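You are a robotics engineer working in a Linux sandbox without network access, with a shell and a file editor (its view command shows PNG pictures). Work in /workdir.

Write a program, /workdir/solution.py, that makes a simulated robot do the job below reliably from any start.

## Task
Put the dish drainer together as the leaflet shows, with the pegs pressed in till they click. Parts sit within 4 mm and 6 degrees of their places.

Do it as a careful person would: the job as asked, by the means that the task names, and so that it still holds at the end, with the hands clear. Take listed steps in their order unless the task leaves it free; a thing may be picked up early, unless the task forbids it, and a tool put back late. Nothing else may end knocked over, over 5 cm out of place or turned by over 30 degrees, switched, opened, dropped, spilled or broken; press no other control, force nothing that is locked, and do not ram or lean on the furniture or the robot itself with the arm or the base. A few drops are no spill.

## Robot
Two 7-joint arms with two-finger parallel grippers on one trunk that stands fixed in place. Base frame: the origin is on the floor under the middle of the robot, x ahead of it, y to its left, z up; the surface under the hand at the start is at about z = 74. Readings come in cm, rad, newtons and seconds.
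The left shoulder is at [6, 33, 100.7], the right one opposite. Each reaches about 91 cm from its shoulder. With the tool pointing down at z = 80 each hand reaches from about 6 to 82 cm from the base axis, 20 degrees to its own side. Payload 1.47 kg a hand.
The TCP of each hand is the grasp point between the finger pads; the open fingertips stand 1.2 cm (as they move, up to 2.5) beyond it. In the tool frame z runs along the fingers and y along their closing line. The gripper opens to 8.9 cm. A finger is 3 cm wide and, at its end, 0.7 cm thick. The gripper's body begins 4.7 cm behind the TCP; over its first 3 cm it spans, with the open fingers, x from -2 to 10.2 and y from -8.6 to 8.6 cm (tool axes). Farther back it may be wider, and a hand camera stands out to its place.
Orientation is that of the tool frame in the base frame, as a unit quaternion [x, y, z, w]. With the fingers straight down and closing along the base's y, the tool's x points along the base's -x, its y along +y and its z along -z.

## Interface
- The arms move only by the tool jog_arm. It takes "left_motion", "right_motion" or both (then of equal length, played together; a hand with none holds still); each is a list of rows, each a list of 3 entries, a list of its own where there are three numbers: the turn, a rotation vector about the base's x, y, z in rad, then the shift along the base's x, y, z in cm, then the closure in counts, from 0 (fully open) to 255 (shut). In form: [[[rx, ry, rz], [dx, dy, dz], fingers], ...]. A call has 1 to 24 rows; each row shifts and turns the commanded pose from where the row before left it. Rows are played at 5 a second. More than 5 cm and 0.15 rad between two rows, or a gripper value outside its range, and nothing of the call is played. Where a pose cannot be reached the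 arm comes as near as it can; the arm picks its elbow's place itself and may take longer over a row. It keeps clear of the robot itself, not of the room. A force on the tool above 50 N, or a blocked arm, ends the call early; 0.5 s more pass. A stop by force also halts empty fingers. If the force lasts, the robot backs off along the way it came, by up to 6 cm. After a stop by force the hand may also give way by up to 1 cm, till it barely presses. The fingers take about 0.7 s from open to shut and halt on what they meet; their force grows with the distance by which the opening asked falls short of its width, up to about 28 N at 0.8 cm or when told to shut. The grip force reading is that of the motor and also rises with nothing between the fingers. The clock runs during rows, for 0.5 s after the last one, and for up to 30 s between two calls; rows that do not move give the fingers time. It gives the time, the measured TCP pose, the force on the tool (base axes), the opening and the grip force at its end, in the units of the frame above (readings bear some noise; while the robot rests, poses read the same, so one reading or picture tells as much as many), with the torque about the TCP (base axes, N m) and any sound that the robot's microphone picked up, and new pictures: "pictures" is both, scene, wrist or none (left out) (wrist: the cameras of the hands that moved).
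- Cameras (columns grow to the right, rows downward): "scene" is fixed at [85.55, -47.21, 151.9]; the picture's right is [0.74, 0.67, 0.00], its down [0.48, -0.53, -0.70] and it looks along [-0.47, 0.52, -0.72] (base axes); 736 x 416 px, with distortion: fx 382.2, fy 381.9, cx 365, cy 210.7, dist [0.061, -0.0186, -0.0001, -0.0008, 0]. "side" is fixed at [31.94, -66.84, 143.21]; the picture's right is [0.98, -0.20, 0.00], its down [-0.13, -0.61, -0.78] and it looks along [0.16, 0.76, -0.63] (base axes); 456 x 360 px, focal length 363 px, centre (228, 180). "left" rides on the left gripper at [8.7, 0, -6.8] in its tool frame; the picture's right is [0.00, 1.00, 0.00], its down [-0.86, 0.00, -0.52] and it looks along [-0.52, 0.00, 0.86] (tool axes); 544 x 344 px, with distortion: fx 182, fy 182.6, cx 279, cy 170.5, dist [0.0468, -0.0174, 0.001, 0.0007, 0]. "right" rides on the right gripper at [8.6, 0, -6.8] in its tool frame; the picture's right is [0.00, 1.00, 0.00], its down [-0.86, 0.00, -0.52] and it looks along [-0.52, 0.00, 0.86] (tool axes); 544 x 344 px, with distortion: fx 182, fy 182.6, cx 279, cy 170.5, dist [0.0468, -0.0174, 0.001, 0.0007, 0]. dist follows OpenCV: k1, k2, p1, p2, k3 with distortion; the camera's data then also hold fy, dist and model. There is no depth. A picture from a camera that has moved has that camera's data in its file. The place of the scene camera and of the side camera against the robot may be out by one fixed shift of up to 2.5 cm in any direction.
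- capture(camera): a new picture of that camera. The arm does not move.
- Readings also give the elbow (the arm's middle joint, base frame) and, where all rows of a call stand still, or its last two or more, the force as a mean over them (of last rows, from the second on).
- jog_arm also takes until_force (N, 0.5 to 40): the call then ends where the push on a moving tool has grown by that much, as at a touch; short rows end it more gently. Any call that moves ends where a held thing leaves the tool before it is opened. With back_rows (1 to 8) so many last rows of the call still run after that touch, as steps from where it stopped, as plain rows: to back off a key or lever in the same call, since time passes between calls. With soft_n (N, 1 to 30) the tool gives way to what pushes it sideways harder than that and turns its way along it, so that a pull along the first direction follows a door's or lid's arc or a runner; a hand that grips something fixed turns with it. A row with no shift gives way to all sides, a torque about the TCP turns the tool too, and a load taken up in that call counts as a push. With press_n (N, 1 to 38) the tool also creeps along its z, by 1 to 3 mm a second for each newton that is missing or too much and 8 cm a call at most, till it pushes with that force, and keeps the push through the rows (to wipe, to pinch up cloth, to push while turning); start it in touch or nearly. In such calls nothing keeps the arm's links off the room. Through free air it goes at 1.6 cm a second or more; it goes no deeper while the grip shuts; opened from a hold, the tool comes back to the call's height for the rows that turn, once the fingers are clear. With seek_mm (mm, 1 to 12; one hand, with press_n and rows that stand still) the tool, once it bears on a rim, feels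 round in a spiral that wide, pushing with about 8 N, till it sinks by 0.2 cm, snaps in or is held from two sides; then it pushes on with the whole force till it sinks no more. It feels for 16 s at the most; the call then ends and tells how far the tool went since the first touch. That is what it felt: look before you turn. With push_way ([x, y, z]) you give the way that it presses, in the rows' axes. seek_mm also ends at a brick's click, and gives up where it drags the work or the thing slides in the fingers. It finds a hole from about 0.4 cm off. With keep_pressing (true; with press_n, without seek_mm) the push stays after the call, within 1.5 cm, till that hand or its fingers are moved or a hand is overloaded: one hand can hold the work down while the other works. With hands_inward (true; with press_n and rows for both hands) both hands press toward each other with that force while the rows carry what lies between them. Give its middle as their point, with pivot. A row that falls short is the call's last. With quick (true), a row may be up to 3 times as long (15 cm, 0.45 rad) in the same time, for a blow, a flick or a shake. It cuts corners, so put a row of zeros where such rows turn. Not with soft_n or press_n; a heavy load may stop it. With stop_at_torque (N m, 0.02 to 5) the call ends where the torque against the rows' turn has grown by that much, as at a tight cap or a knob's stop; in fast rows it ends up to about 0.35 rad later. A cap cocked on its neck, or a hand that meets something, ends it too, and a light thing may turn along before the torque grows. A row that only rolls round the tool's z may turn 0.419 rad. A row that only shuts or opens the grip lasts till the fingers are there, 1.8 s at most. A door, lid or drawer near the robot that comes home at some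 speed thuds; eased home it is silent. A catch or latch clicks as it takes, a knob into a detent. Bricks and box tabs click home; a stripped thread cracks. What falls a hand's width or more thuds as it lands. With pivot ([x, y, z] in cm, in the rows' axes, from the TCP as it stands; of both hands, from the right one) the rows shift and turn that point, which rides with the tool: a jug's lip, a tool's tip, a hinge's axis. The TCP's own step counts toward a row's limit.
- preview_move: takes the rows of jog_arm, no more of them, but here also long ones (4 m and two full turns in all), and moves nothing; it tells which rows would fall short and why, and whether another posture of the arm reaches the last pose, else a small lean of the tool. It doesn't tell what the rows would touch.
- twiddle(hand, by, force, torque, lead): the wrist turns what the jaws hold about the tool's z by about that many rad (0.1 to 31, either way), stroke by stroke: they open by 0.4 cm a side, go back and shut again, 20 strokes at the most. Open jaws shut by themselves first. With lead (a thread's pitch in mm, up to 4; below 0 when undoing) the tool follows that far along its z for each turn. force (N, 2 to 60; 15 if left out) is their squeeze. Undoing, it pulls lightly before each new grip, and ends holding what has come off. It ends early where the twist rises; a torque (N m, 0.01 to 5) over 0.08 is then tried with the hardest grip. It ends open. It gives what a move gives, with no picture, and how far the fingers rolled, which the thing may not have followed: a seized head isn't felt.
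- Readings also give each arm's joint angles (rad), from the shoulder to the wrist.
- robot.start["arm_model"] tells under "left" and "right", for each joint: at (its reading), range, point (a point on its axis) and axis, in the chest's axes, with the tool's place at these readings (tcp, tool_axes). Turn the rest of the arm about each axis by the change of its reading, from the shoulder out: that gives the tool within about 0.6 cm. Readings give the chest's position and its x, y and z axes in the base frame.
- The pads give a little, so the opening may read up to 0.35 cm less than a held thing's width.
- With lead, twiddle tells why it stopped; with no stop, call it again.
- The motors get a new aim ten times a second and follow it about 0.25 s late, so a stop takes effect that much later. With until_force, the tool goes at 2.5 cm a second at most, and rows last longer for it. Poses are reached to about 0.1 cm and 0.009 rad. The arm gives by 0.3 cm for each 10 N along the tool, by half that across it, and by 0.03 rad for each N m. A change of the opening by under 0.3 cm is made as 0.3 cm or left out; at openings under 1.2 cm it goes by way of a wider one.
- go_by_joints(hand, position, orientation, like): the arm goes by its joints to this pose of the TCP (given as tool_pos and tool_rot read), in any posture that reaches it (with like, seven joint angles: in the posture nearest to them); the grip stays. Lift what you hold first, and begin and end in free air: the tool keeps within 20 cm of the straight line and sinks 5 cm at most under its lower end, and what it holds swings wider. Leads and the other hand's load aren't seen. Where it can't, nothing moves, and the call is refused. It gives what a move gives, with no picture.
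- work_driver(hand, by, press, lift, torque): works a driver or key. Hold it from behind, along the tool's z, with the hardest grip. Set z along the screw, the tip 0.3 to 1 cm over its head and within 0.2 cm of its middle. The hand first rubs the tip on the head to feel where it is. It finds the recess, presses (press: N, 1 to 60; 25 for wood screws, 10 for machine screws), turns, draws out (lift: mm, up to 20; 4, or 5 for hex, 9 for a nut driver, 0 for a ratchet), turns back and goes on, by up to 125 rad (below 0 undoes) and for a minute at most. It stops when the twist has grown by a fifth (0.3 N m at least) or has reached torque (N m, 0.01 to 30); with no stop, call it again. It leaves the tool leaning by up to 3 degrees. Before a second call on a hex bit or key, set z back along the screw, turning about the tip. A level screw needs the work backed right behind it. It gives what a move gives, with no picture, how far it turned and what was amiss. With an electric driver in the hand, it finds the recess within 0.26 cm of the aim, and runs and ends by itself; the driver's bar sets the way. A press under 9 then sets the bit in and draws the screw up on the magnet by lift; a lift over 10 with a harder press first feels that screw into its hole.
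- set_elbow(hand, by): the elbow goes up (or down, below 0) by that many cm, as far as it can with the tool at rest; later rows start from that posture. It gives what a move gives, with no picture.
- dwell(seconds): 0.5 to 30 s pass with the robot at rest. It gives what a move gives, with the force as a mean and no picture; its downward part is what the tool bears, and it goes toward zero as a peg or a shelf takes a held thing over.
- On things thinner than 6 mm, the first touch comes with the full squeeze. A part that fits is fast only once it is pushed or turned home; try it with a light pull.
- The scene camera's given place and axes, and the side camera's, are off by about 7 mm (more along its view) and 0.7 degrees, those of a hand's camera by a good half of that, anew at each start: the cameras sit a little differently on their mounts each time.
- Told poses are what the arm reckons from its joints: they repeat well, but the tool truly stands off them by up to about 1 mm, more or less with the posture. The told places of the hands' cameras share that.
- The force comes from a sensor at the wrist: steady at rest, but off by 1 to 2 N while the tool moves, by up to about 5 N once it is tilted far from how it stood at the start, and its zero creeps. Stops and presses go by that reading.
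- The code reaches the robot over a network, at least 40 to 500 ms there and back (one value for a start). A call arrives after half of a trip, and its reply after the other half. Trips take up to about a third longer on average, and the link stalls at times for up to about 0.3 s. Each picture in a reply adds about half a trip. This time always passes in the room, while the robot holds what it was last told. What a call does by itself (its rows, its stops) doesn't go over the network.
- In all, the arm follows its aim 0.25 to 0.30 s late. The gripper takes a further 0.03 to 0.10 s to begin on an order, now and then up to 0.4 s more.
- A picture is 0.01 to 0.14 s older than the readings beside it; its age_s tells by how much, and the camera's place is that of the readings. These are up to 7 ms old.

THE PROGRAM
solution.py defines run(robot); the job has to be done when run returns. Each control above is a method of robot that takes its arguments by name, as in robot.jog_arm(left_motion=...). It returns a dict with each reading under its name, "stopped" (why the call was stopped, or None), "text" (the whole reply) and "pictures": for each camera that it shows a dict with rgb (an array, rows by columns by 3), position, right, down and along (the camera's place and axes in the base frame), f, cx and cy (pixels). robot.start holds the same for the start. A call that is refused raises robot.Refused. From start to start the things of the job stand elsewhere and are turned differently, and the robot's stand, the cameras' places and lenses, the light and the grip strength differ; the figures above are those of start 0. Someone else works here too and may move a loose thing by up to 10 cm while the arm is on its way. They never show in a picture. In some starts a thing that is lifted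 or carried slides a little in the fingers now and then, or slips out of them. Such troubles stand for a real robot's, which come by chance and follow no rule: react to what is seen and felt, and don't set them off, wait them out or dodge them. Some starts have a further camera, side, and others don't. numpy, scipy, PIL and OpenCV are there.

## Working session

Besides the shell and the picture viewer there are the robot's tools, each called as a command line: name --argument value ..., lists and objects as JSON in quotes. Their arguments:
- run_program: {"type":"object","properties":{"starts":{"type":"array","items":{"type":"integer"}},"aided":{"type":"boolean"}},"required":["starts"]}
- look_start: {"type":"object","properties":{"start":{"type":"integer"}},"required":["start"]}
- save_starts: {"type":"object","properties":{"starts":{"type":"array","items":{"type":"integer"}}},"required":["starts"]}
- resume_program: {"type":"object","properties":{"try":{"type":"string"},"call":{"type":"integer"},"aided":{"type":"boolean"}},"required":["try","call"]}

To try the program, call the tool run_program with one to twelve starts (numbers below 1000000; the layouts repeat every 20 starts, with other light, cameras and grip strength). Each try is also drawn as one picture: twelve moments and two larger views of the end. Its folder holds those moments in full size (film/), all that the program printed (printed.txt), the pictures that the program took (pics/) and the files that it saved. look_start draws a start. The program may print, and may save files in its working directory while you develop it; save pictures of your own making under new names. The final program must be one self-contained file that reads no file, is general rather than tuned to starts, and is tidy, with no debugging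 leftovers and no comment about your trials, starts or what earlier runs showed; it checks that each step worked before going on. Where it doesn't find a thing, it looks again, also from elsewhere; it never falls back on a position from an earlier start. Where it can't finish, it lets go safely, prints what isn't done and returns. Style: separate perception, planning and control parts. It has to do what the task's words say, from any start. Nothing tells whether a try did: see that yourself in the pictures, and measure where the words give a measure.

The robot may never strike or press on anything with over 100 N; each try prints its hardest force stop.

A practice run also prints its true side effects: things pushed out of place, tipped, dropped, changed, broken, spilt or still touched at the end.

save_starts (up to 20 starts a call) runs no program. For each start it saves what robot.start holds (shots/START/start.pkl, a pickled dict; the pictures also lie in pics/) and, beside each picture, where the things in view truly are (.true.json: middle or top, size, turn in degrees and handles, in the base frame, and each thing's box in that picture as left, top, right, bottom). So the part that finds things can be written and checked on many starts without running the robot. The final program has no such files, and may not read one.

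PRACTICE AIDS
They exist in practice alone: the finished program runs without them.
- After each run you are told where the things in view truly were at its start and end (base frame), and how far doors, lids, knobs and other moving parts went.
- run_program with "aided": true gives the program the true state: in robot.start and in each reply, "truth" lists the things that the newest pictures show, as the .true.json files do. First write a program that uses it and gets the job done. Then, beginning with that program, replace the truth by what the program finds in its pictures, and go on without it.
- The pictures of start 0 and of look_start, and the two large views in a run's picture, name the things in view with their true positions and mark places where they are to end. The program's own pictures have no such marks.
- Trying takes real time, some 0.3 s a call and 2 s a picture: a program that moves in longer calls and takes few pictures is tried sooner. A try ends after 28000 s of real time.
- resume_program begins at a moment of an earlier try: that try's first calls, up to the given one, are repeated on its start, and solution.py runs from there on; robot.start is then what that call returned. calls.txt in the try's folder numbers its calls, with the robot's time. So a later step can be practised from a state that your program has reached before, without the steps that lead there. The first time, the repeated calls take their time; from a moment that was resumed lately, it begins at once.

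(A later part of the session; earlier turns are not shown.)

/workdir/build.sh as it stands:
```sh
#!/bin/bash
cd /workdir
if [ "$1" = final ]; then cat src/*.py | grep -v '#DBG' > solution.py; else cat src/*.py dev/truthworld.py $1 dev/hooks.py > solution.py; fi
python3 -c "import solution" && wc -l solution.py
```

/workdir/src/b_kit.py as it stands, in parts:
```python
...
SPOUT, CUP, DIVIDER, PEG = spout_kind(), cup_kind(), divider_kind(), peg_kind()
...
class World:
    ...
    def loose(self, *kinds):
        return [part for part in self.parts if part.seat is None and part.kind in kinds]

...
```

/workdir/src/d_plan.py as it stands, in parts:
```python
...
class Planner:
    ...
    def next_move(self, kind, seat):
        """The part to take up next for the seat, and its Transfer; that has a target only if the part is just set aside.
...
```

```bash
cd /workdir; sed -n 291,560p src/f_job.py; cat dev/hooks.py dev/truthworld.py dev/gen.py dev/off.py dev/ed.py
```

```text
                    troubles, fewest = [], len(self.open_steps())
            except Trouble as trouble:
                print(f"Looking again, as {trouble}.")
                dbg_trouble(self, trouble)  #DBG
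                troubles.append(isinstance(trouble, Slip))
                if troubles.count(True) >= self.SLIPS_IN_A_ROW or troubles.count(False) >= self.TROUBLES_IN_A_ROW:
                    break
                if isinstance(trouble, Slip):
                    self.lost_at = trouble.place
                else:
                    self.surveyed = False
        self.finish()

    def catch_up(self):
        """Brings what is known of the table up to date."""
        if not self.surveyed:
            self.lookout.survey()
            self.surveyed = True
        if self.lost_at is not None:
            self.lookout.search_near(self.lost_at)
        if self.open_steps():
            self.lookout.search_table(self.open_steps()[0][0], self.world.base[:3, 3] if self.lost_at is None else self.lost_at)
        self.lost_at = None

    def finish(self):
        """Frees and clears the hands, and tells what is left undone."""
        for action, arm in itertools.product((self.put_away, self.lookout.park), self.arms.values()):
            try:
                action(arm)
            except Trouble as trouble:
                print(f"While clearing the hands, {trouble}.")
        undone = [kind.name for kind, _ in self.open_steps()]
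        print("Not fitted: " + ", ".join(undone) if undone else "All parts are fitted.")

    def fit(self, kind, seat):
        """Does one of the leaflet's steps."""
        world, planner = self.world, self.planner
        for _ in range(10):
            arm = next((arm for arm in self.arms.values() if arm.load), None)
            if arm is None:
                self.fetch(kind, seat)
            elif arm.load is not kind:
                self.put_away(arm)
            else:
                target = planner.best_target(arm, alike(kind, world.base @ seat)) if arm.hold.fitting else None
                if target is None:
                    self.hand_over(arm, seat)
                elif self.insert(arm, inv(world.base) @ target):
                    return
                else:
                    arm.hold = replace(arm.hold, fitting=False)
        raise Trouble(f"the {kind.name} doesn't go into its place")

    def fetch(self, kind, seat):
        """Takes up a part for the seat, or clears something out of its way."""
        if not self.world.loose(kind):
            raise Trouble(f"the {kind.name} wasn't found")
        move = self.planner.next_move(kind, seat)
        if move is None:
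            raise Trouble(f"the {kind.name} can't be brought to its place")
        part, plan = move
        self.take(part, plan)
        if plan.target is not None:
            self.put_down(plan.arm, plan.target)

    def take(self, part, plan):
        """Picks the part up."""
        arm, hold, kind, lookout = plan.arm, plan.hold, part.kind, self.lookout
        dbg_step(self, part, plan)  #DBG
        views = []
        if kind in (CUP, SPOUT, DIVIDER) or part.astray:
            tag('see')  #DBG
            views = lookout.around(arm, [part.centre], 17, 3, (30,))
            lookout.measure_part(part, views)

        def before(distance):
            return shift(*(distance * hold.way(part.pose))) @ part.pose @ hold.tool_in_part

        terrain, body = Terrain(self.world), hand_body(plan.opening)
        clear = next((distance for distance in range(4, 20) if terrain.lift(before(distance), body) == 0), 20)
        arm.open_to(plan.opening)
        if not lookout.go(arm, before(clear)):
            raise Trouble(f"the hand didn't get to the {kind.name}")
        tag('pre')  #DBG
        views.append(arm.look())
        lookout.measure_part(part, views)
        arm.settle(before(clear), tolerance=0.15)
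        on_floor = over_floor(self.world, before(0), hold.width) < 0.3 and not hold.fitting
        try:
            if arm.slide(before(0.5 * on_floor)[:3, 3] - arm.pose[:3, 3], 0.6, until_force=4):
                raise Trouble(f"the hand met something on its way to the {kind.name}")
            tag('at')  #DBG
            views.append(arm.look())
            lookout.measure_part(part, views)
            arm.settle(before(0.5 * on_floor), tolerance=0.06)
            if on_floor:
                arm.feel_down(1.3, step=0.1)
                dbg(' floor', over_floor(self.world, arm.pose, arm.opening), arm.reading('contact_force'))  #DBG
            seen = inv(arm.pose) @ part.pose
            arm.grip(kind, gripped(hold, seen), plan.opening)
        except Trouble:
            arm.slide(clear * hold.way(part.pose), 1.5)
            raise
        way_out = self.planner.way_out(part, hold) if part.astray else np.zeros(3)
        self.world.parts.remove(part)
        tag('lift')  #DBG
        if way_out.any():
            dbg(' way out', way_out)  #DBG
            arm.slide(way_out, 0.5, until_force=8)
        arm.slide(3.5 * UP, 0.7)
        lookout.measure_load(arm, arm.look())

    def hand_over(self, giver, seat):
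        """Passes the load to the other hand, which takes it with a better hold."""
        kind, planner, lookout = giver.load, self.planner, self.lookout
        fitting = {arm: planner.fitting_holds(arm, kind, seat) for arm in self.arms.values()}
        for _ in range(3):
            plan = planner.hand_over(giver, giver.hold, kind, fitting)
            if plan is None:
                return self.put_away(giver)
            dbg_hand(giver, plan)  #DBG
            taker, terrain = plan.arm, Terrain(self.world)
            tag('give')  #DBG
            lookout.go(giver, plan.target @ giver.hold.tool_in_part)
            taker.open_to(plan.opening)
            expected, views = giver.pose @ giver.held, []
            for pose in taking_views(taker, giver, expected, plan.hold):
                taker.travel(pose, terrain)
                views.append(taker.look())
            pose = lookout.measure_offered(giver, views)
            if offset_between(kind, pose, expected) < 2 and next(open_beside(giver.hold, kind, [plan.hold], 0.25), None):
                break
        else:
            raise Trouble(f"the {kind.name} doesn't keep still in the hand")
        try:
            for distance in (4, 0):
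                if taker.follow(straight(taker.pose, pose @ plan.hold.tool_in_part @ shift(z=-distance), 0.8), until_force=4):
                    raise Trouble("the hands met")
                tag('take')  #DBG
                views.append(taker.look())
                pose = lookout.measure_offered(giver, views)
            taker.settle(pose @ plan.hold.tool_in_part, tolerance=0.06)
            taker.grip(kind, gripped(plan.hold, inv(taker.pose) @ pose), plan.opening)
        except Trouble:
            taker.back_off(HAND_OVER_WAY)
            raise
        giver.open_to(giver.hold.release)
        giver.back_off(HAND_OVER_WAY)
        tag('taken')  #DBG
        lookout.measure_load(taker, taker.look(), [giver.look().without_hand(taker.pose, gripper_boxes(taker.opening))])

    def let_go(self, arm, part):
        """Leaves the load where it is, as `part`."""
        hold = arm.hold
        arm.open_to(hold.release)
        self.world.parts.append(part)
        arm.slide(5 * hold.way(part.pose), 1.0)

    def put_down(self, arm, target):
        """Sets the load down on a free spot."""
        self.lookout.go(arm, raised(target @ arm.hold.tool_in_part, 1.5))
        arm.feel_down(3.5)
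        part = Part(arm.load, target)
        self.let_go(arm, part)
        if part.astray:
            self.world.parts.remove(part)
            self.lookout.search_near(part.centre)

    def put_away(self, arm):
        """Frees the hand."""
        if arm.load:
            target = self.planner.resting_place(arm)
            if target is None:
                raise Trouble(f"there is no place to put the {arm.load.name} down")
            self.put_down(arm, target)

    @staticmethod
    def height(arm, target):
        return (arm.pose @ arm.held)[2, 3] - target[2, 3]

    def is_in(self, arm, target):
        """True if the load is down at the target; a peg stops short of that till it is pressed."""
        return self.height(arm, target) < (0.8 if arm.load is PEG else 0.25)

    def peck(self, arm, target, offset, seek):
        """Lets the load down from a little beside the target. True if it went in; else it is lifted again."""
        entry = arm.load.entry
        arm.settle(shift(*offset) @ raised(target, entry + 0.5) @ arm.hold.tool_in_part, arm.held[:3, 3])
        met = arm.feel_down(min(entry + 1.0, 2.9))
        dbg_in(arm, target, offset)  #DBG
        if met and seek and not self.is_in(arm, target):
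            arm.seek()
            dbg_in(arm, target, 'seek'); dbg('   ', self.link.readings['text'][:260])  #DBG
        if entry > 3 and self.height(arm, target) < entry - 1.0:
            arm.feel_down(self.height(arm, target) + 0.5, step=0.4)
            dbg_in(arm, target, 'on')  #DBG
        if not self.is_in(arm, target) and self.height(arm, target) < entry - 0.15:
            arm.feel_down(self.height(arm, target) + 0.3, force=8, step=0.15)
            dbg_in(arm, target, 'push')  #DBG
        tag('in')  #DBG
        self.lookout.measure_load(arm, arm.look(), self.lookout.side_views(arm))
        if self.is_in(arm, target) and gap(arm.pose @ arm.held, target) < 1.0:
            return True
        arm.slide((entry + 0.5 - self.height(arm, target)) * UP, 0.5)
        return False

    def press(self, arm, target):
        """Presses a peg till it clicks."""
        for force in (16, 22, 28):
            arm.feel_down(self.height(arm, target) + 1.0, force=force, step=0.1)
            dbg_in(arm, target, force)  #DBG
            if self.link.readings.get("heard") or self.height(arm, target) < 0.1:
                return
        raise Trouble("the peg didn't click")

    def insert(self, arm, seat):
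        """Puts the load into its seat. False if it doesn't go in."""
        world, kind = self.world, arm.load
        seek = kind in (SPOUT, CUP)
        rounds = [[((0, 0), seek)] + [(offset, False) for offset in self.INNER_PECKS],
                  [((0, 0), True)] + [(offset, False) for offset in self.OUTER_PECKS]]
        for pecks in rounds:
            self.aim(arm, seat)
            for offset, seek in pecks:
                if self.peck(arm, world.base @ seat, offset, seek):
                    self.fasten(arm, seat)
                    return True
        dbg('STUCK')  #DBG
        return False

    def aim(self, arm, seat):
        """Measures the base and the load, and brings the load close over its seat, with the other hand watching."""
        world, lookout = self.world, self.lookout
        tag('hover')  #DBG
        views = lookout.tour(arm, [view_of_base(arm, Terrain(world), arm.body, world.base, world.base @ seat @ arm.hold.tool_in_part)])
        lookout.measure_base(arm, views)
        lookout.measure_load(arm, views[0])
        lookout.go(arm, raised(world.base @ seat @ arm.hold.tool_in_part, arm.load.entry + 1.5))
        tag('near')  #DBG
        lookout.post_watcher(arm)
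        views.append(arm.look())
        lookout.measure_base(arm, views)
        lookout.measure_load(arm, views[1], lookout.side_views(arm))

    def fasten(self, arm, seat):
        """Presses the load home where that is needed, lets go, and checks that it stays."""
        world, kind = self.world, arm.load
        if kind is PEG:
            self.press(arm, world.base @ seat)
        part = Part(kind, world.base @ seat, seat)
        self.let_go(arm, part)
        self.lookout.confirm(arm, part)


def run(robot):
    Job(robot).run()
import pickle,traceback,io
np.set_printoptions(precision=2,suppress=True,linewidth=220)
D=dict(tag='',step='',shots=[],truth=[],all={},calls=0,t=0,log=[],echo=False,early=[])
def dbg(*a):
    s=' '.join(str(round(float(x),3) if isinstance(x,(float,np.floating)) else x) for x in a); D['log'].append(s)
    if D['echo']: print(s)
def tag(t): D['tag']=t
def dbg_call(link,control,arguments):
    D['calls']+=1; r=link.readings; D['t']=r['time']
    if r.get('heard'): dbg('  HEARD',r['heard'],'call',D['calls'],D['tag'])
    if r['stopped'] and 'as much as was asked' not in r['stopped']: dbg('  STOP',D['calls'],D['tag'],r['stopped'][:230],r['left_opening'],r['right_opening'],r['left_tool_pos'],r['right_tool_pos'])
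def snap():
    w=D.get('world')
    return w and dict(base=w.base,hoop_board=w.hoop_board,cup_board=w.cup_board,leaflet=w.leaflet,parts=[(p.kind.name,p.pose,p.seat,p.in_holder) for p in w.parts])
def dbg_shot(arm,p):
    D['calls']+=1; q={k:v for k,v in p.items() if k!='rgb'}; q['png']=cv2.imencode('.png',p['rgb'])[1].tobytes()
    D['shots'].append(dict(tag=D['step']+D['tag'],hand=arm.hand,pic=q,truth=D['truth'],tool=arm.pose,opening=arm.opening,held=arm.held if arm.load else None,kind=arm.load and arm.load.name,call=D['calls'],world=snap(),mount=arm.camera.mount.copy(),cast=arm.camera.cast.copy(),tab=arm.camera.table.copy(),drop=D.get('drop')))
    if D['tag'] in('over','calib','board','rebase','search'): D['early'].extend(D['truth'])
    for t in D['truth']:
        if t['name'] not in KN or t['name'] in('cutlery cup','drain spout'):
            o=D['all'].get(t['name']); c=np.array(t.get('centre') or t.get('top') or [0,0,0])
            if o is not None and norm(o[0]-c)>0.8 and not (arm.load and KN.get(t['name'],[0])[0] is arm.load) and not o[1]: dbg('  MOVED',t['name'],o[0],c,t.get('yaw'),t.get('tilt'),D['step']+D['tag'],'call',D['calls'])
            D['all'][t['name']]=(c,bool(arm.load and KN.get(t['name'],[0])[0] is arm.load))
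def true_of(kind,pose):
    c=[t for t in D['truth'] if t['name'] in KN and KN[t['name']][0] is kind]; mid=carry(pose,kind.middle)
    return min(c,key=lambda t:norm(np.array(t['centre'])-mid)) if c else None
def brief(kind,pose):
    t=true_of(kind,pose)
    if t is None: return 'T-'
    d=np.array(t['centre'])-carry(pose,kind.middle); per=360 if kind is SPOUT else 180
    return f"T d={(d@pose[:3,:3]).round(2)} yaw={0 if kind is PEG else (t['yaw']+KN[t['name']][1]-yaw_of(pose)+per/2)%per-per/2:.1f} tilt={t.get('tilt')}/{tilt_of(pose):.1f}"+(' BAD' if norm(d)>0.35 else '')
def dbg_base(pose):
    for t in D['truth']:
        if t['name']=='drainer base': return f"T d={((np.array(t['centre'][:2])-pose[:2,3])@pose[:2,:2]).round(2)} yaw={(t['yaw']-yaw_of(pose)+180)%360-180:.1f}"
    return ''
def dbg_world(w):
    D['world']=w
    D['truth']=D['early'][::-1]; D['early']=[]; dbg('WORLD t',D['t'],len(w.parts),'base',dbg_base(w.base))
    for p in w.parts:
        if p.seat is None: dbg('  ',p.kind.name,p.pose[:3,3],brief(p.kind,p.pose))
    if D['truth'] and w.leaflet is not None:
        t=world_from(D['truth']).leaflet; dbg('   leaflet',None if t is None else (inv(t)@w.leaflet)[:2,3])
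def dbg_part(s,part,fit): dbg(s,D['tag'],fit.matched,fit.sought,carry(inv(part.pose)@fit.pose,part.kind.middle)-part.kind.middle,brief(part.kind,fit.pose))
def dbg_fits(held,k,*fits):
    D['fits']=' '.join(f"| {f.matched}/{f.sought} {carry(inv(held)@f.pose,k.middle)-k.middle} {np.degrees(rotvec(inv(held)@f.pose))[:2].round(1)}" for f in fits)
def dbg_hand(giver,plan):
    dbg('== hand over to',plan.arm.hand,f"cost {plan.cost:.1f} fitting {plan.hold.fitting} w {plan.hold.width} at {plan.hold.point} leans {180-tilt_of(plan.target@giver.hold.tool_in_part):.0f} {180-tilt_of(plan.target@plan.hold.tool_in_part):.0f} call {D['calls']}")
def dbg_held(arm,fit):
    dbg(' held',D['tag'],round(arm.opening,2),'prior',brief(arm.load,arm.pose@arm.held),D.pop('fits',f'{fit.matched}/{fit.sought}'),'->',brief(arm.load,arm.pose@fit.pose))
def dbg_step(job,part,plan):
    D['step']=f"{len(job.world.seated())}{part.kind.name[:3]}_"
    dbg('==',D['step'],plan.arm.hand,f"cost {plan.cost:.1f} lean {180-tilt_of(part.pose@plan.hold.tool_in_part):.0f} w {plan.hold.width} at {plan.hold.point} fitting {plan.hold.fitting} aside {plan.target is not None} t {D['t']} call {D['calls']}")
def dbg_in(arm,target,what):
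    dbg(' in',np.array(what),(inv(target)@arm.pose@arm.held)[:3,3],'call',D['calls'])
def dbg_trouble(job,trouble): dbg('TROUBLE',D['step']+D['tag'],trouble,'call',D['calls']); D['step']+='R'
class Spy:
    def __init__(s,r): s.r=r; s.start=r.start; s.Refused=r.Refused
    def __getattr__(s,n): return getattr(s.r,n)
    def capture(s,**k):
        r=s.r.capture(**k); D['truth']=r.get('truth') or []; return r
_run=run
def run(robot):
    try: _run(Spy(robot))
    except Exception: dbg(traceback.format_exc()); raise
    finally:
        dbg('END t',D['t'],'calls',D['calls'],'pics',len(D['shots']))
        pickle.dump(D['shots'],open('shots.pkl','wb')); open('log.txt','w').write('\n'.join(D['log'])+'\n')
KN={'tall hoop':(TALL_HOOP,90),'low hoop':(LOW_HOOP,90),'cutlery cup':(CUP,90),'cup divider':(DIVIDER,0),'drain spout':(SPOUT,0),'glass peg':(PEG,0)}
def true_pose(t):
    k,dy=KN[t['name']]; c=t['centre']; return upright(c[0],c[1],c[2]-k.size[2]/2,t['yaw']+dy)
def world_from(things):
    w=World(); seen=set()
    for t in things:
        c=t.get('centre'); key=(t['name'],tuple(c or ()))
        if key in seen: continue
        seen.add(key)
        if t['name']=='drainer base': w.base=upright(c[0],c[1],74,t['yaw'])
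        if t['name']=='hoop board': w.hoop_board=upright(c[0],c[1],74,t['yaw']+90)
        if t['name']=='cutlery cup board': w.cup_board=upright(c[0],c[1],74,t['yaw']+90)
        if t['name']=='leaflet': w.leaflet=upright(c[0],c[1],74,t['yaw']+90)@shift(-9.65)
        if t['name'] in KN: w.parts.append(Part(KN[t['name']][0],true_pose(t)))
    return w
import glob,json,pickle,time,sys
exec(''.join(open('/workdir/'+f).read() for f in ['src/a_geom.py','src/b_kit.py','src/d_plan.py','dev/truthworld.py']))
np.set_printoptions(precision=1,suppress=True,linewidth=200)
st=pickle.load(open('/workdir/shots/1/start.pkl','rb'))
def rect(p,h): return ((float(p[0,3]),float(p[1,3])),(2.*h[0],2.*h[1]),yaw_of(p))
def hit(a,b): return cv2.rotatedRectangleIntersection(a,b)[0]!=0
def layout(seed,far=False):
    r=np.random.default_rng(seed); U=r.uniform
    x,y=U(56,62) if far else U(40,62),U(-11,12)
    while True:
        w=World(unknown=0); w.base=upright(x+U(-3,2),y+U(-2,2),74,U(-180,180))
        w.hoop_board=upright(x+U(-2,4),y+U(31,39),74,U(-12,12)); w.cup_board=upright(x+U(-2,3),y-U(31,39),74,U(-7,7))
        w.leaflet=upright(x+U(18,22),y+U(-7,2),74,U(-7,7))
        b=rect(w.base,(16.5,11))
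        if not any(hit(b,q) for q in (rect(w.hoop_board,BOARD_HALF),rect(w.cup_board,BOARD_HALF),rect(w.leaflet@shift(10),(10,21)))): break
    for k,s in zip(r.permutation([0,0,0,0,1,1]),HOOP_SLOTS): w.parts.append(Part(HOOPS[k],w.hoop_board@s,in_holder=True))
    w.parts+=[Part(PEG,w.cup_board@s,in_holder=True) for s in PEG_HOLDERS]+[Part(DIVIDER,w.cup_board@DIVIDER_SLOT,in_holder=True)]
    for k in (CUP,SPOUT):
        while True:
            p=w.cup_board@upright(U(-16,17),U(-13,15),0,U(-180,180)); p[2,3]=w.floor(carry(p,k.cloud)).max()
            if room_for(k,p,w.obstacles())>0.6 and not hit(rect(p,np.array(k.size)/2),b) and p[2,3]<75 : break
        w.parts.append(Part(k,p))
    return w
def real(s):
    w=world_from([t for f in glob.glob(f'/workdir/shots/{s}/pics/*.true.json') for t in json.load(open(f))['things']]); w.unknown=0
    if w.cup_board is None: w.cup_board=[p for p in w.parts if p.kind is DIVIDER][0].pose@inv(DIVIDER_SLOT@turn('z',180))
    if s==1: w.leaflet=upright(79,0,74,0); w.hoop_board=upright(64.4,34.6,74,0)
    return w
def simulate(w):
    P=Planner(w,{h:Kinematics(st,h) for h in('left','right')}); out=[]; t0=time.time()
    for kind,seat in STEPS:
        if not w.loose(kind): out.append('--'); continue
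        for k in range(4):
            part,g,direct=P.next_move(kind,seat) or (w.loose(kind)[0],None,True)
            if direct: break
            out.append(f'[aside {part.kind.name} {'l' if g.arm.shoulder[1]>0 else 'r'} w{g.hold.width} l{180-tilt_of(g.hold.tool_in_part):.0f}]'); part.pose=g.target
        if g is None or not direct: out.append(kind.name+':NONE')
        elif g.cost>1.9: out.append(f"{kind.name[:3]}:{'l' if g.arm.shoulder[1]>0 else 'r'}{180-tilt_of(g.hold.tool_in_part):.0f}/w{g.hold.width}/{g.cost:.1f}")
        part.seat=seat; w.move_base(w.base)
    return ' '.join(out)+f' {time.time()-t0:.0f}s'
if __name__=='__main__':
    for a in sys.argv[1:]:
        w=real(int(a[1:])) if a[0]=='r' else layout(int(a[1:]),a[0]=='f')
        print(a,w.base[:2,3],round(yaw_of(w.base)),simulate(w),flush=True)
import sys,time; sys.path.insert(0,'/workdir/dev')
from sh import *
exec(''.join(open('/workdir/'+f).read() for f in ['src/a_geom.py','src/b_kit.py','src/c_perception.py','src/d_plan.py','src/e_control.py','src/f_job.py','dev/truthworld.py','dev/hooks.py']))
np.set_printoptions(precision=3,suppress=True,linewidth=200)
D['echo']=True
CAM={'left':Camera(),'right':Camera()}
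def view(s):
    v=View(s['pic'],s['tool'],s['opening'],CAM[s['hand']]); v.s=s; return v
def setup(sh):
    B={}
    for h in CAM:
        CAM[h]=Camera(); learn_table([view(s) for s in sh if s['tag']=='over' and s['hand']==h],74)
        vs=[view(s) for s in sh if s['tag']=='calib' and s['hand']==h]; B[h]=calibrate(vs,tbase(vs[0].s))
    return B
def show(v,marks,pose,size=150,sc=3):
    u=v.project(carry(pose,marks.points)) if len(marks.points) else v.project(pose[:3,3][None]); im=draw(v,u,(255,0,0),sc=sc); draw(v,marks.pixels,(0,255,255),im,sc)
    c=((u.min(0)+u.max(0))/2*sc).astype(int); return cv2.getRectSubPix(im,(size*sc,size*sc),(float(c[0]),float(c[1])))
def tbase(s):
    t=[t for t in s['truth'] if t['name']=='drainer base'][0]; return upright(*t['centre'][:2],74,t['yaw'])
def draw(v,pts,col,im=None,sc=3,box=None):
    if im is None: im=cv2.resize(v.s['pic']['rgb'],None,fx=sc,fy=sc,interpolation=cv2.INTER_CUBIC)
    for u in pts:
        if np.isfinite(u).all() and abs(u).max()<5000: cv2.circle(im,(int((u[0]+0.5)*sc*4),int((u[1]+0.5)*sc*4)),4,col,-1,cv2.LINE_AA,2)
    return im
def old(run):
    out=[]
    for s in pickle.load(open(f'/workdir/runs/{run:03d}_start0/shots.pkl','rb')):
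        h=s['cam']; r=s['read']; out.append(dict(tag=s['tag'],hand=h,pic=s['pic'],truth=s['truth'],tool=frame(Rotation.from_quat(r[h+'_tool_rot']).as_matrix(),r[h+'_tool_pos']),opening=r[h+'_opening']))
    return out

KINDS={k.name:k for k,_ in STEPS}
def view2(s):
    v=View(s['pic'],s['tool'],s['opening'],Camera(s['mount'],s['cast'],s['tab'],True)); v.s=s; return v
def world_of(s):
    d=dict(s['world']); d['parts']=[Part(KINDS[n],p,seat,h) for n,p,seat,h in d['parts']]; return World(unknown=0,**d)
def sub(s,a,b,n=1):
    assert s.count(a)>=1,a
    return s.replace(a,b) if n==0 else s.replace(a,b,n)
def between(s,a,b,new):
    i=s.index(a); j=s.index(b,i) if b else len(s); return s[:i]+new+s[j:]
class F:
    def __init__(s,n): s.p=[p for p in __import__('glob').glob('/workdir/src/*.py')+__import__('glob').glob('/workdir/dev/hooks.py') if p.split('/')[-1].startswith(n)][0]; s.t=open(s.p).read()
    def sub(s,a,b,n=1): s.t=sub(s.t,a,b,n); return s
    def between(s,a,b,new): s.t=between(s.t,a,b,new); return s
    def __enter__(s): return s
    def __exit__(s,e,*a):
        if e is None: open(s.p,'w').write(s.t)
```

```bash
cd /workdir; export OMP_NUM_THREADS=1; python3 - <<'E'
s=open('dev/gen.py').read()
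s=s.replace("part,g,direct=P.next_move(kind,seat) or (w.loose(kind)[0],None,True)\n","part,g=P.next_move(kind,seat) or (w.loose(kind)[0],None); direct=g is None or g.target is None\n")
s=s.replace("/w{g.hold.width}/{g.cost:.1f}\")","/w{g.hold.width}/{g.cost:.1f}{'' if g.hold.fitting else 'H'}\")")
s=s.replace("    if w.cup_board is None:","    for p in w.parts: p.in_holder=p.kind not in (CUP,SPOUT)\n    if w.cup_board is None:")
open('dev/gen.py','w').write(s)
E
cd dev; (timeout 500 python3 gen.py r0 r1 r2 r3 r4 > /tmp/g1.txt 2>&1 &  timeout 500 python3 gen.py r5 r6 r7 r8 r9 > /tmp/g2.txt 2>&1; wait); cat /tmp/g1.txt /tmp/g2.txt; cd ..; ./build.sh
```

```text
r0 [45.8  7.8] -165  3s
r1 [60.3  1.8] -15 spo:r20/w3.4/3.5 div:r30/w0.3/2.8 5s
r2 [46.2 -8.8] -104  1s
r3 [48.8 -8.8] 88  1s
r4 [48.6  4.2] -88 [aside spout r w3.4 l10] 5s
r5 [38.5  0.8] -91  1s
r6 [51.3 -9.1] -34  5s
r7 [47.1  9.9] 162  4s
r8 [50.8 12.5] -87 [aside cup r w5.6 l0] 3s
r9 [ 41.  -10.2] -161 [aside spout r w0.28 l0] 3s
2438 solution.py
```

run_program --starts '[2,6]' --aided true

```text
start 2: the program ran to its end; ended at 1176 s after 574 calls; force stops 0; side effects: none; picture: runs/013_start2/film.png
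truly, at the start (base frame, cm): drainer base middle [46.2, -8.8, 75.6], turned -104.0 degrees; tall hoop middle [58.0, 35.3, 79.8], turned -87.0 degrees; tall hoop middle [58.7, 20.3, 79.8], turned -87.0 degrees; tall hoop middle [43.2, 27.1, 79.8], turned -87.0 degrees; tall hoop middle [43.6, 19.6, 79.8], turned -87.0 degrees; low hoop middle [58.4, 27.8, 78.1], turned -87.0 degrees; low hoop middle [42.8, 34.5, 78.1], turned -87.0 degrees; cutlery cup middle [32.3, -42.2, 79.6], turned 100.0 degrees; cup divider middle [35.1, -49.5, 80.5], turned -88.0 degrees; drain spout middle [49.6, -32.8, 76.0], turned -67.0 degrees; glass peg middle [55.5, -35.1, 80.8], turned 92.0 degrees; glass peg middle [55.8, -41.6, 80.8], turned 92.0 degrees; glass peg middle [56.1, -48.1, 80.8], turned 92.0 degrees; hoop board middle [50.8, 27.4, 75.6], turned -87.0 degrees; cutlery cup board middle [44.8, -43.6, 75.7], turned -88.0 degrees; leaflet middle [77.2, -16.6, 87.3], turned -97.0 degrees
truly, at the end (base frame, cm): drainer base middle [46.2, -8.9, 75.6], turned -104.0 degrees; tall hoop middle [49.7, -7.0, 79.8], turned -104.0 degrees; tall hoop middle [50.6, -3.5, 79.8], turned -104.0 degrees; tall hoop middle [51.4, -0.3, 79.8], turned -104.0 degrees; tall hoop middle [52.4, 3.5, 79.8], turned -104.0 degrees; low hoop middle [48.0, -14.0, 78.1], turned -104.0 degrees; low hoop middle [48.9, -10.4, 78.1], turned -104.0 degrees; cutlery cup middle [47.5, -20.7, 79.6], turned 76.0 degrees; cup divider middle [47.5, -20.6, 80.9], turned 76.0 degrees; drain spout middle [36.5, -24.9, 75.9], turned -104.0 degrees; glass peg middle [41.8, 4.1, 81.0], turned 45.0 degrees; glass peg middle [39.7, -4.1, 81.0], turned 45.0 degrees; glass peg middle [37.6, -12.3, 81.0], turned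 46.0 degrees; cutlery cup board middle [44.9, -43.6, 75.7], turned -88.0 degrees
All parts are fitted.

start 6: the program ran to its end; ended at 1877 s after 1090 calls; force stops 0; side effects: none; picture: runs/013_start6/film.png
truly, at the start (base frame, cm): drainer base middle [51.3, -9.1, 75.6], turned -34.0 degrees; tall hoop middle [63.0, 34.0, 79.8], turned -93.0 degrees; tall hoop middle [62.1, 19.0, 79.8], turned -93.0 degrees; tall hoop middle [47.4, 27.4, 79.8], turned -93.0 degrees; tall hoop middle [46.9, 19.9, 79.8], turned -93.0 degrees; low hoop middle [62.5, 26.5, 78.1], turned -93.0 degrees; low hoop middle [47.8, 34.9, 78.1], turned -93.0 degrees; cutlery cup middle [47.8, -32.6, 79.6], turned 93.0 degrees; cup divider middle [42.4, -46.7, 80.5], turned -92.0 degrees; drain spout middle [57.4, -50.7, 76.0], turned -23.0 degrees; glass peg middle [63.8, -34.0, 80.8], turned 88.0 degrees; glass peg middle [63.6, -40.5, 80.8], turned 88.0 degrees; glass peg middle [63.4, -47.0, 80.8], turned 88.0 degrees; cutlery cup board middle [52.5, -41.6, 75.7], turned -92.0 degrees; hoop board middle [54.9, 27.0, 75.6], turned -93.0 degrees; leaflet middle [83.6, -9.4, 87.3], turned -85.0 degrees
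truly, at the end (base frame, cm): drainer base middle [50.8, -9.0, 75.6], turned -35.0 degrees; tall hoop middle [50.4, -5.0, 79.8], turned -35.0 degrees; tall hoop middle [47.4, -2.9, 79.8], turned -35.0 degrees; tall hoop middle [44.4, -0.9, 79.8], turned -35.0 degrees; tall hoop middle [41.5, 1.2, 79.8], turned -35.0 degrees; low hoop middle [62.5, 26.5, 78.1], turned -93.0 degrees; low hoop middle [52.2, 28.6, 75.2], turned 177.0 degrees; cutlery cup middle [48.2, -32.6, 79.6], turned 93.0 degrees; cup divider middle [42.4, -46.7, 80.5], turned -92.0 degrees; drain spout middle [62.4, -23.8, 75.9], turned -35.0 degrees; glass peg middle [63.8, -34.0, 80.8], turned 88.0 degrees; glass peg middle [63.6, -40.5, 80.8], turned 88.0 degrees; glass peg middle [63.4, -47.0, 80.8], turned 88.0 degrees
Looking again, as the low hoop slipped out of the fingers.
Looking again, as the hand met something on its way to the low hoop.
Looking again, as the hand met something on its way to the low hoop.
Looking again, as the hand met something on its way to the low hoop.
Looking again, as the fingers missed the low hoop.
Looking again, as the right hand met something on its way down.
Looking again, as the low hoop slipped out of the fingers.
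Looking again, as the low hoop isn't where it was.
Not fitted: low hoop, low hoop, cup, divider, peg, peg, peg
```

```bash
cd /workdir; cut -c1-260 runs/013_start2/log.txt | grep -v '^ holder' | sed -n 1,140p
```

```text
rect base [(1.66, array([46., -9.]), 75)]
rect wood [(1.38, array([51., 27.]), 6), (0.99, array([ 45., -43.]), 3)]
leaflet 0.963 [ 68. -16.] -6.0
orient [(11, 188), (48, 198)]
calib 91 0.14 [ 0.01  0.    0.   -0.28 -0.24  0.13 -0.    0.   -0.01 -0.05 -0.04 -0.71] [0.   0.   0.   0.03 0.04 0.02] 0.02
board 396 520 [ 44.83 -43.46  73.73] 2.531
 free cup 1.41 [ 31.83 -41.96] [(322, 375, 0)]
 free cup 0.77 [ 28.83 -42.46] [(322, 375, 0), (322, 375, 0)]
 free cup 0.68 [ 34.83 -41.46] [(322, 375, 0), (322, 375, 0)]
 free cup 0.48 [ 33.83 -44.46] [(322, 375, 0), (113, 359, 4)]
 free spout 1.39 [ 49.33 -32.46] [(212, 327, 2), (267, 358, 0)]
 free spout 1.21 [ 27.33 -41.96] [(0, 36, 0), (1, 39, 0)]
orient [(55, 188), (8, 188)]
calib 93 0.15 [ 0.01  0.01  0.   -0.35  0.67 -0.58 -0.    0.   -0.   -0.06  0.    0.63] [0.   0.   0.   0.03 0.04 0.02] 0.022
board 466 516 [50.84 27.52 73.74] 2.817
WORLD t 187.3 12 base T d=[ 0.09 -0.03] yaw=0.1
   peg [ 55.49 -34.98  75.1 ] T d=[ 0.01 -0.12  0.  ] yaw=0.0 tilt=0/0.0
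   peg [ 55.78 -41.47  75.1 ] T d=[ 0.02 -0.13  0.  ] yaw=0.0 tilt=0/0.0
   peg [ 56.06 -47.97  75.1 ] T d=[ 0.03 -0.13  0.  ] yaw=0.0 tilt=0/0.0
   divider [ 35.12 -49.39  74.9 ] T d=[-0.1   0.02  0.  ] yaw=-0.5 tilt=0/0.0
   cup [ 32.31 -42.13  74.89] T d=[-0.02 -0.07 -0.04] yaw=0.1 tilt=0/0.0
   spout [ 49.56 -32.75  74.89] T d=[0.06 0.01 0.01] yaw=0.1 tilt=0/0.0
   tall hoop [43.62 19.66 74.9 ] T d=[-0.02 -0.06 -0.  ] yaw=0.2 tilt=0/0.0
   tall hoop [43.25 27.15 74.9 ] T d=[-0.06 -0.05 -0.  ] yaw=0.2 tilt=0/0.0
   low hoop [42.88 34.64 74.9 ] T d=[-0.09 -0.13 -0.  ] yaw=0.2 tilt=0/0.0
   tall hoop [58.8 20.4 74.9] T d=[-0.11 -0.1  -0.  ] yaw=0.2 tilt=0/0.0
   low hoop [58.43 27.89 74.9 ] T d=[-0.04 -0.09 -0.  ] yaw=0.2 tilt=0/0.0
   tall hoop [58.07 35.39 74.9 ] T d=[-0.07 -0.08 -0.  ] yaw=0.2 tilt=0/0.0
   leaflet [ 0.45 -0.53]
== 0spo_ right cost 0.6 lean 10 w 3.4 at [0.56 0.   1.3 ] fitting True aside False t 187.3 call 86
 part see 258 315 [-0.02  0.04 -0.  ] T d=[ 0.08 -0.02  0.01] yaw=-0.3 tilt=0/0.0
   latest 75 86
 part pre 328 392 [-0. -0. -0.] T d=[ 0.09 -0.02  0.01] yaw=-0.1 tilt=0/0.0
   latest 71 77
 part at 396 516 [0.04 0.01 0.02] T d=[ 0.05 -0.03 -0.  ] yaw=0.1 tilt=0/0.0
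   latest 75 122
 grip 3.43 22.7 [-0.1  0.   0. ]
 held lift 3.43 prior T d=[ 0.06  0.01 -0.02] yaw=-0.8 tilt=0/0.1 83/88 -> T d=[ 0.02 -0.1   0.06] yaw=-0.6 tilt=0/1.4
 base hover 77 78 [-0.05 -0.1  -0.04] -0.06 [0.   0.02 0.02 0.03] T d=[0.15 0.07] yaw=0.1
 held hover 3.43 prior T d=[0.02 0.02 0.08] yaw=-0.1 tilt=1/0.3 84/88 -> T d=[0.01 0.02 0.06] yaw=0.1 tilt=1/0.7
 watcher (array([ 19.4 , -18.51,  85.14]), 73)
 base near 114 121 [ 0.01  0.01 -0.08] 0.04 [0.   0.01 0.01 0.03] T d=[0.13 0.05] yaw=0.1
  side base 52 131 [-0.05  0.14 -0.06]
 held near 3.39 prior T d=[-0.   -0.05 -0.01] yaw=0.0 tilt=2/0.4 | 82/89 [ 0.01 -0.03  0.01] [0.  0.7] | 111/129 [ 0.01 -0.03  0.01] [0.  0.7] | 108/131 [-0.02 -0.04  0.03] [0. 1.] -> T d=[-0.01 -0.01 -0.02] yaw=0.0 tilt=2/0.4
 in [0 0] [ 0.1  -0.01 -0.02] call 128
  side base 50 101 [-0.05  0.15 -0.05]
 held in 3.39 prior T d=[ 0.03 -0.06  0.02] yaw=0.1 tilt=2/0.3 | 56/89 [-0.1   0.   -0.04] [ 0.  -0.7] | 63/109 [-0.11  0.   -0.04] [ 0.  -0.7] | 70/117 [-0.36  0.01  0.19] [0.  0.8] -> T d=[ 0.13 -0.06  0.06] yaw=0.1 tilt=2/0.4
  side base 71 145 [-0.04  0.15 -0.06]
 stands spout out 115 163 [-0.07 -0.05 -0.1 ] T d=[ 0.21 -0.01 -0.08] yaw=-0.2 tilt=4/5.4
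== 1tal_ left cost 0.0 lean 20 w 0.6 at [0.  0.  9.5] fitting True aside False t 280.6 call 134
 part pre 28 29 [ 0.   -0.05 -0.01] T d=[-0.03 -0.01  0.01] yaw=0.3 tilt=0/0.3
   latest 30 31
 part at 53 56 [-0.01 -0.01  0.  ] T d=[-0.01  0.    0.  ] yaw=0.4 tilt=0/0.2
   latest 27 29
 grip 0.55 22.1 [-0.3  0.   0.2]
 held lift 0.55 prior T d=[-0.03  0.04  0.05] yaw=-0.5 tilt=0/0.3 29/31 -> T d=[-0.07 -0.02  0.06] yaw=-0.6 tilt=0/0.6
 base hover 128 131 [ 0.04  0.1  -0.07] 0.03 [0.   0.01 0.01 0.02] T d=[ 0.09 -0.05] yaw=0.0
 held hover 0.55 prior T d=[-0.07 -0.04  0.07] yaw=0.1 tilt=0/0.2 29/30 -> T d=[-0.04 -0.01  0.07] yaw=0.1 tilt=0/0.1
 watcher (array([ 49.33, -14.3 ,  88.39]), 73)
 base near 187 190 [-0.   -0.   -0.07] -0.02 [0.   0.01 0.01 0.02] T d=[ 0.09 -0.05] yaw=0.1
  side base 51 66 [ 0.06 -0.1  -0.04]
 held near 0.55 prior T d=[-0.08  0.02  0.12] yaw=-0.0 tilt=0/0.4 | 26/30 [ 0.07  0.07 -0.01] [ 0.7 -0.3] | 54/65 [ 0.04  0.09 -0.01] [ 0.8 -0.2] | 59/66 [-0.02  0.14 -0.15] [ 0.9 -0.5] -> T d=[-0.15 -0.05  0.13] yaw=-0.0 tilt=0/0.8
 in [0 0] [ 0.08 -0.03  0.  ] call 168
  side base 43 62 [ 0.05 -0.09 -0.04]
 held in 0.55 prior T d=[-0.1  -0.09  0.12] yaw=-0.0 tilt=0/0.3 | 17/27 [-0.03 -0.05 -0.  ] [-0.4  0.2] | 38/49 [-0.05 -0.05 -0.  ] [-0.5  0.3] | 42/52 [-0.08 -0.08 -0.16] [-1.6  0.3] -> T d=[-0.07 -0.05  0.12] yaw=-0.1 tilt=0/0.2
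  side base 47 62 [ 0.05 -0.1  -0.04]
 stands tall hoop out 34 54 [-0.    0.02 -0.05] T d=[-0.02 -0.18  0.07] yaw=-0.3 tilt=0/0.5
== 2tal_ left cost 0.0 lean 20 w 0.6 at [0.  0.  9.5] fitting True aside False t 358.5 call 174
 part pre 27 29 [ 0.01 -0.04 -0.01] T d=[-0.07 -0.01  0.01] yaw=0.4 tilt=0/0.2
   latest 29 31
 part at 52 56 [-0.   -0.01 -0.  ] T d=[-0.07  0.    0.01] yaw=0.5 tilt=0/0.1
   latest 25 29
 grip 0.55 21.6 [-0.4  0.2  0.2]
 held lift 0.55 prior T d=[-0.1  -0.    0.02] yaw=0.4 tilt=1/0.1 26/29 -> T d=[-0.09  0.01  0.03] yaw=0.2 tilt=1/0.2
 base hover 125 127 [-0.02 -0.01 -0.06] -0.01 [0.   0.01 0.01 0.03] T d=[ 0.11 -0.04] yaw=0.1
 held hover 0.55 prior T d=[-0.15 -0.05  0.  ] yaw=0.1 tilt=1/0.2 28/31 -> T d=[-0.11 -0.03 -0.01] yaw=-0.0 tilt=1/0.3
 watcher (array([ 48.41, -17.7 ,  88.3 ]), 73)
 base near 187 189 [ 0.02  0.01 -0.05] -0.0 [0.   0.01 0.01 0.02] T d=[ 0.09 -0.06] yaw=0.1
  side base 68 79 [ 0.07 -0.07 -0.06]
 held near 0.55 prior T d=[-0.05 -0.07  0.08] yaw=0.1 tilt=0/0.4 | 27/28 [ 0.02 -0.03 -0.01] [ 0. -0.] | 47/59 [ 0.03 -0.03 -0.01] [-0.  -0.1] | 50/62 [ 0.05 -0.04 -0.14] [-0.7 -0.4] -> T d=[-0.07 -0.04  0.09] yaw=0.1 tilt=0/0.4
 in [0 0] [0.   0.02 0.46] call 200
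 in push [ 0.07 -0.04 -0.01] call 201
  side base 62 68 [ 0.07 -0.06 -0.05]
 held in 0.55 prior T d=[-0.15 -0.    0.03] yaw=0.0 tilt=0/0.2 | 22/26 [-0.02 -0.02 -0.  ] [-0.3  0.1] | 35/42 [-0.02 -0.02 -0.  ] [-0.4  0.1] | 35/43 [ 0.08 -0.14 -0.13] [-2.4 -0.2] -> T d=[-0.12  0.02  0.03] yaw=-0.1 tilt=0/0.2
  side base 61 75 [ 0.06 -0.06 -0.05]
 stands tall hoop out 50 54 [ 0.02 -0.29 -0.08] T d=[-0.12 -0.09  0.11] yaw=0.5 tilt=4/3.3
== 3tal_ left cost 0.0 lean 20 w 0.6 at [0.  0.  9.5] fitting True aside False t 428.8 call 207
 part pre 26 29 [ 0.04 -0.04 -0.01] T d=[-0.15 -0.06  0.01] yaw=0.3 tilt=0/0.3
   latest 27 31
 part at 51 56 [ 0.01  0.   -0.01] T d=[-0.16 -0.06  0.02] yaw=0.5 tilt=0/0.2
   latest 26 29
 grip 0.55 21.9 [-0.8  0.4 -0.1]
 held lift 0.55 prior T d=[-0.16 -0.03  0.04] yaw=0.3 tilt=1/0.2 28/31 -> T d=[-0.11  0.05  0.05] yaw=0.1 tilt=1/0.6
 base hover 112 112 [-0.    0.01 -0.09] 0.03 [0.   0.01 0.01 0.03] T d=[ 0.09 -0.06] yaw=0.1
 held hover 0.55 prior T d=[-0.04  0.01 -0.02] yaw=0.1 tilt=0/0.2 29/30 -> T d=[-0.06 -0.01 -0.02] yaw=0.1 tilt=0/0.5
 watcher (array([ 47.6 , -21.23,  88.43]), 73)
 base near 195 196 [ 0.01 -0.   -0.08] 0.0 [0.   0.01 0.01 0.02] T d=[ 0.08 -0.06] yaw=0.1
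  side base 73 91 [ 0.02 -0.1  -0.02]
 held near 0.55 prior T d=[-0.15  0.02  0.01] yaw=-0.1 tilt=0/0.1 | 27/28 [-0.   -0.   -0.01] [0.  0.1] | 46/56 [ 0.   -0.01 -0.01] [-0.  0.] | 48/56 [ 0.02 -0.02  0.01] [-0.1  0. ] -> T d=[-0.15  0.03  0.02] yaw=-0.3 tilt=0/0.1
 in [0 0] [ 0.04 -0.03  0.01] call 233
  side base 65 75 [ 0.02 -0.09 -0.01]
 held in 0.55 prior T d=[-0.05 -0.02  0.01] yaw=-0.8 tilt=1/0.0 | 22/28 [-0.03  0.    0.01] [-0.3  0.2] | 34/47 [-0.03 -0.    0.01] [-0.4  0.2] | 32/44 [ 0.08 -0.12 -0.12] [-2.5 -0.7] -> T d=[-0.01 -0.02 -0.  ] yaw=-1.0 tilt=1/0.4
  side base 67 75 [ 0.02 -0.09 -0.01]
 stands tall hoop out 39 67 [-0.04 -0.03 -0.02] T d=[-0.06 -0.05  0.05] yaw=-0.5 tilt=0/1.1
== 4tal_ left cost 0.0 lean 20 w 0.6 at [0.  0.  9.5] fitting True aside False t 498.6 call 239
 part pre 22 29 [ 0.   -0.02 -0.  ] T d=[-0.07 -0.06  0.  ] yaw=0.6 tilt=0/0.1
   latest 23 31
 part at 46 56 [ 0.04  0.01 -0.  ] T d=[-0.11 -0.07  0.01] yaw=1.0 tilt=0/0.1
   latest 22 29
 grip 0.55 21.9 [-0.7  0.2  0.2]
 held lift 0.55 prior T d=[-0.12 -0.05 -0.02] yaw=0.2 tilt=1/0.3 29/32 -> T d=[-0.1  -0.02 -0.02] yaw=0.1 tilt=1/0.4
 base hover 102 104 [-0.04 -0.02 -0.07] -0.05 [0.   0.02 0.01 0.04] T d=[ 0.12 -0.04] yaw=0.1
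 held hover 0.55 prior T d=[-0.19  0.    0.04] yaw=-0.2 tilt=0/0.3 29/29 -> T d=[-0.17  0.01  0.04] yaw=-0.2 tilt=0/0.3
 watcher (array([ 46.65, -24.82,  88.48]), 73)
 base near 183 185 [ 0.01  0.01 -0.07] 0.01 [0.   0.01 0.01 0.03] T d=[ 0.11 -0.05] yaw=0.1
  side base 74 92 [ 0.06 -0.08  0.  ]
 held near 0.55 prior T d=[-0.12  0.01  0.02] yaw=-0.5 tilt=0/0.4 | 29/31 [ 0.01  0.02 -0.  ] [0.  0.1] | 46/58 [ 0.01  0.02 -0.  ] [0.  0.2] | 44/55 [-0.03  0.05 -0.09] [0.1 0.5] -> T d=[-0.13 -0.    0.02] yaw=-0.6 tilt=0/0.3
 in [0 0] [ 0.04 -0.06 -0.  ] call 272
  side base 74 84 [ 0.07 -0.07  0.02]
 held in 0.55 prior T d=[-0.15 -0.05  0.02] yaw=0.0 tilt=1/0.2 | 23/27 [-0.05 -0.03  0.01] [-0.5  0.2] | 35/46 [-0.06 -0.04  0.01] [-0.5  0.2] | 39/49 [ 0.   -0.12  0.08] [-1.4  0.1] -> T d=[-0.1  -0.01  0.01] yaw=-0.1 tilt=1/0.4
  side base 74 84 [ 0.07 -0.07  0.01]
 stands tall hoop out 47 60 [-0.04 -0.1   0.37] T d=[-0.08 -0.02 -0.35] yaw=0.5 tilt=0/0.8 BAD
== 5low_ left cost 0.0 lean 20 w 0.6 at [0.  0.  6.1] fitting True aside False t 575.0 call 278
 part pre 22 23 [-0.01 -0.01 -0.  ] T d=[-0.07 -0.02  0.  ] yaw=0.2 tilt=0/0.1
   latest 24 25
 part at 42 45 [ 0.01 -0.02 -0.01] T d=[-0.08 -0.    0.01] yaw=0.3 tilt=0/0.0
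   latest 22 24
 grip 0.55 21.3 [-0.8  0.4  0. ]
 held lift 0.55 prior T d=[-0.03 -0.04 -0.07] yaw=0.2 tilt=1/0.3 18/19 -> T d=[-0.05 -0.08 -0.06] yaw=0.0 tilt=1/0.3
 base hover 109 112 [-0.02  0.02 -0.05] -0.01 [0.   0.02 0.02 0.04] T d=[ 0.13 -0.07] yaw=0.1
 held hover 0.55 prior T d=[-0.07 -0.01  0.04] yaw=0.1 tilt=1/0.4 16/20 -> T d=[-0.08 -0.04  0.03] yaw=0.0 tilt=1/0.6
 watcher (array([ 45.  , -33.  ,  90.18]), 73)
 base near 174 183 [ 0.01 -0.   -0.05] -0.01 [0.   0.01 0.01 0.03] T d=[ 0.12 -0.07] yaw=0.1
  side base 65 105 [ 0.14 -0.1   0.06]
 held near 0.55 prior T d=[-0.11 -0.04 -0.04] yaw=0.3 tilt=1/0.1 | 19/19 [-0.01 -0.02  0.  ] [-0.2  0. ] | 30/31 [-0.01 -0.02  0.  ] [-0.2  0. ] | 34/35 [ 0.01  0.01 -0.19] [-1.1 -1.7] -> T d=[-0.09 -0.03 -0.04] yaw=0.3 tilt=1/0.2
 in [0 0] [-0.03 -0.01  0.02] call 305
  side base 61 95 [ 0.15 -0.08  0.05]
 held in 0.55 prior T d=[-0.07 -0.02 -0.  ] yaw=0.2 tilt=1/0.3 | 11/14 [ 0.01 -0.02 -0.02] [ 0.1 -0.1] | 21/24 [ 0.01 -0.02 -0.02] [ 0.1 -0.1] | 21/22 [-0.07 -0.18 -0.25] [-4.6  3.1] -> T d=[-0.    0.13  0.26] yaw=-0.8 tilt=1/5.8
  side base 61 100 [ 0.15 -0.09  0.05]
 stands low hoop out 34 37 [-0.02 -0.2  -0.11] T d=[-0.11 -0.03  0.13] yaw=0.3 tilt=3/2.3
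```

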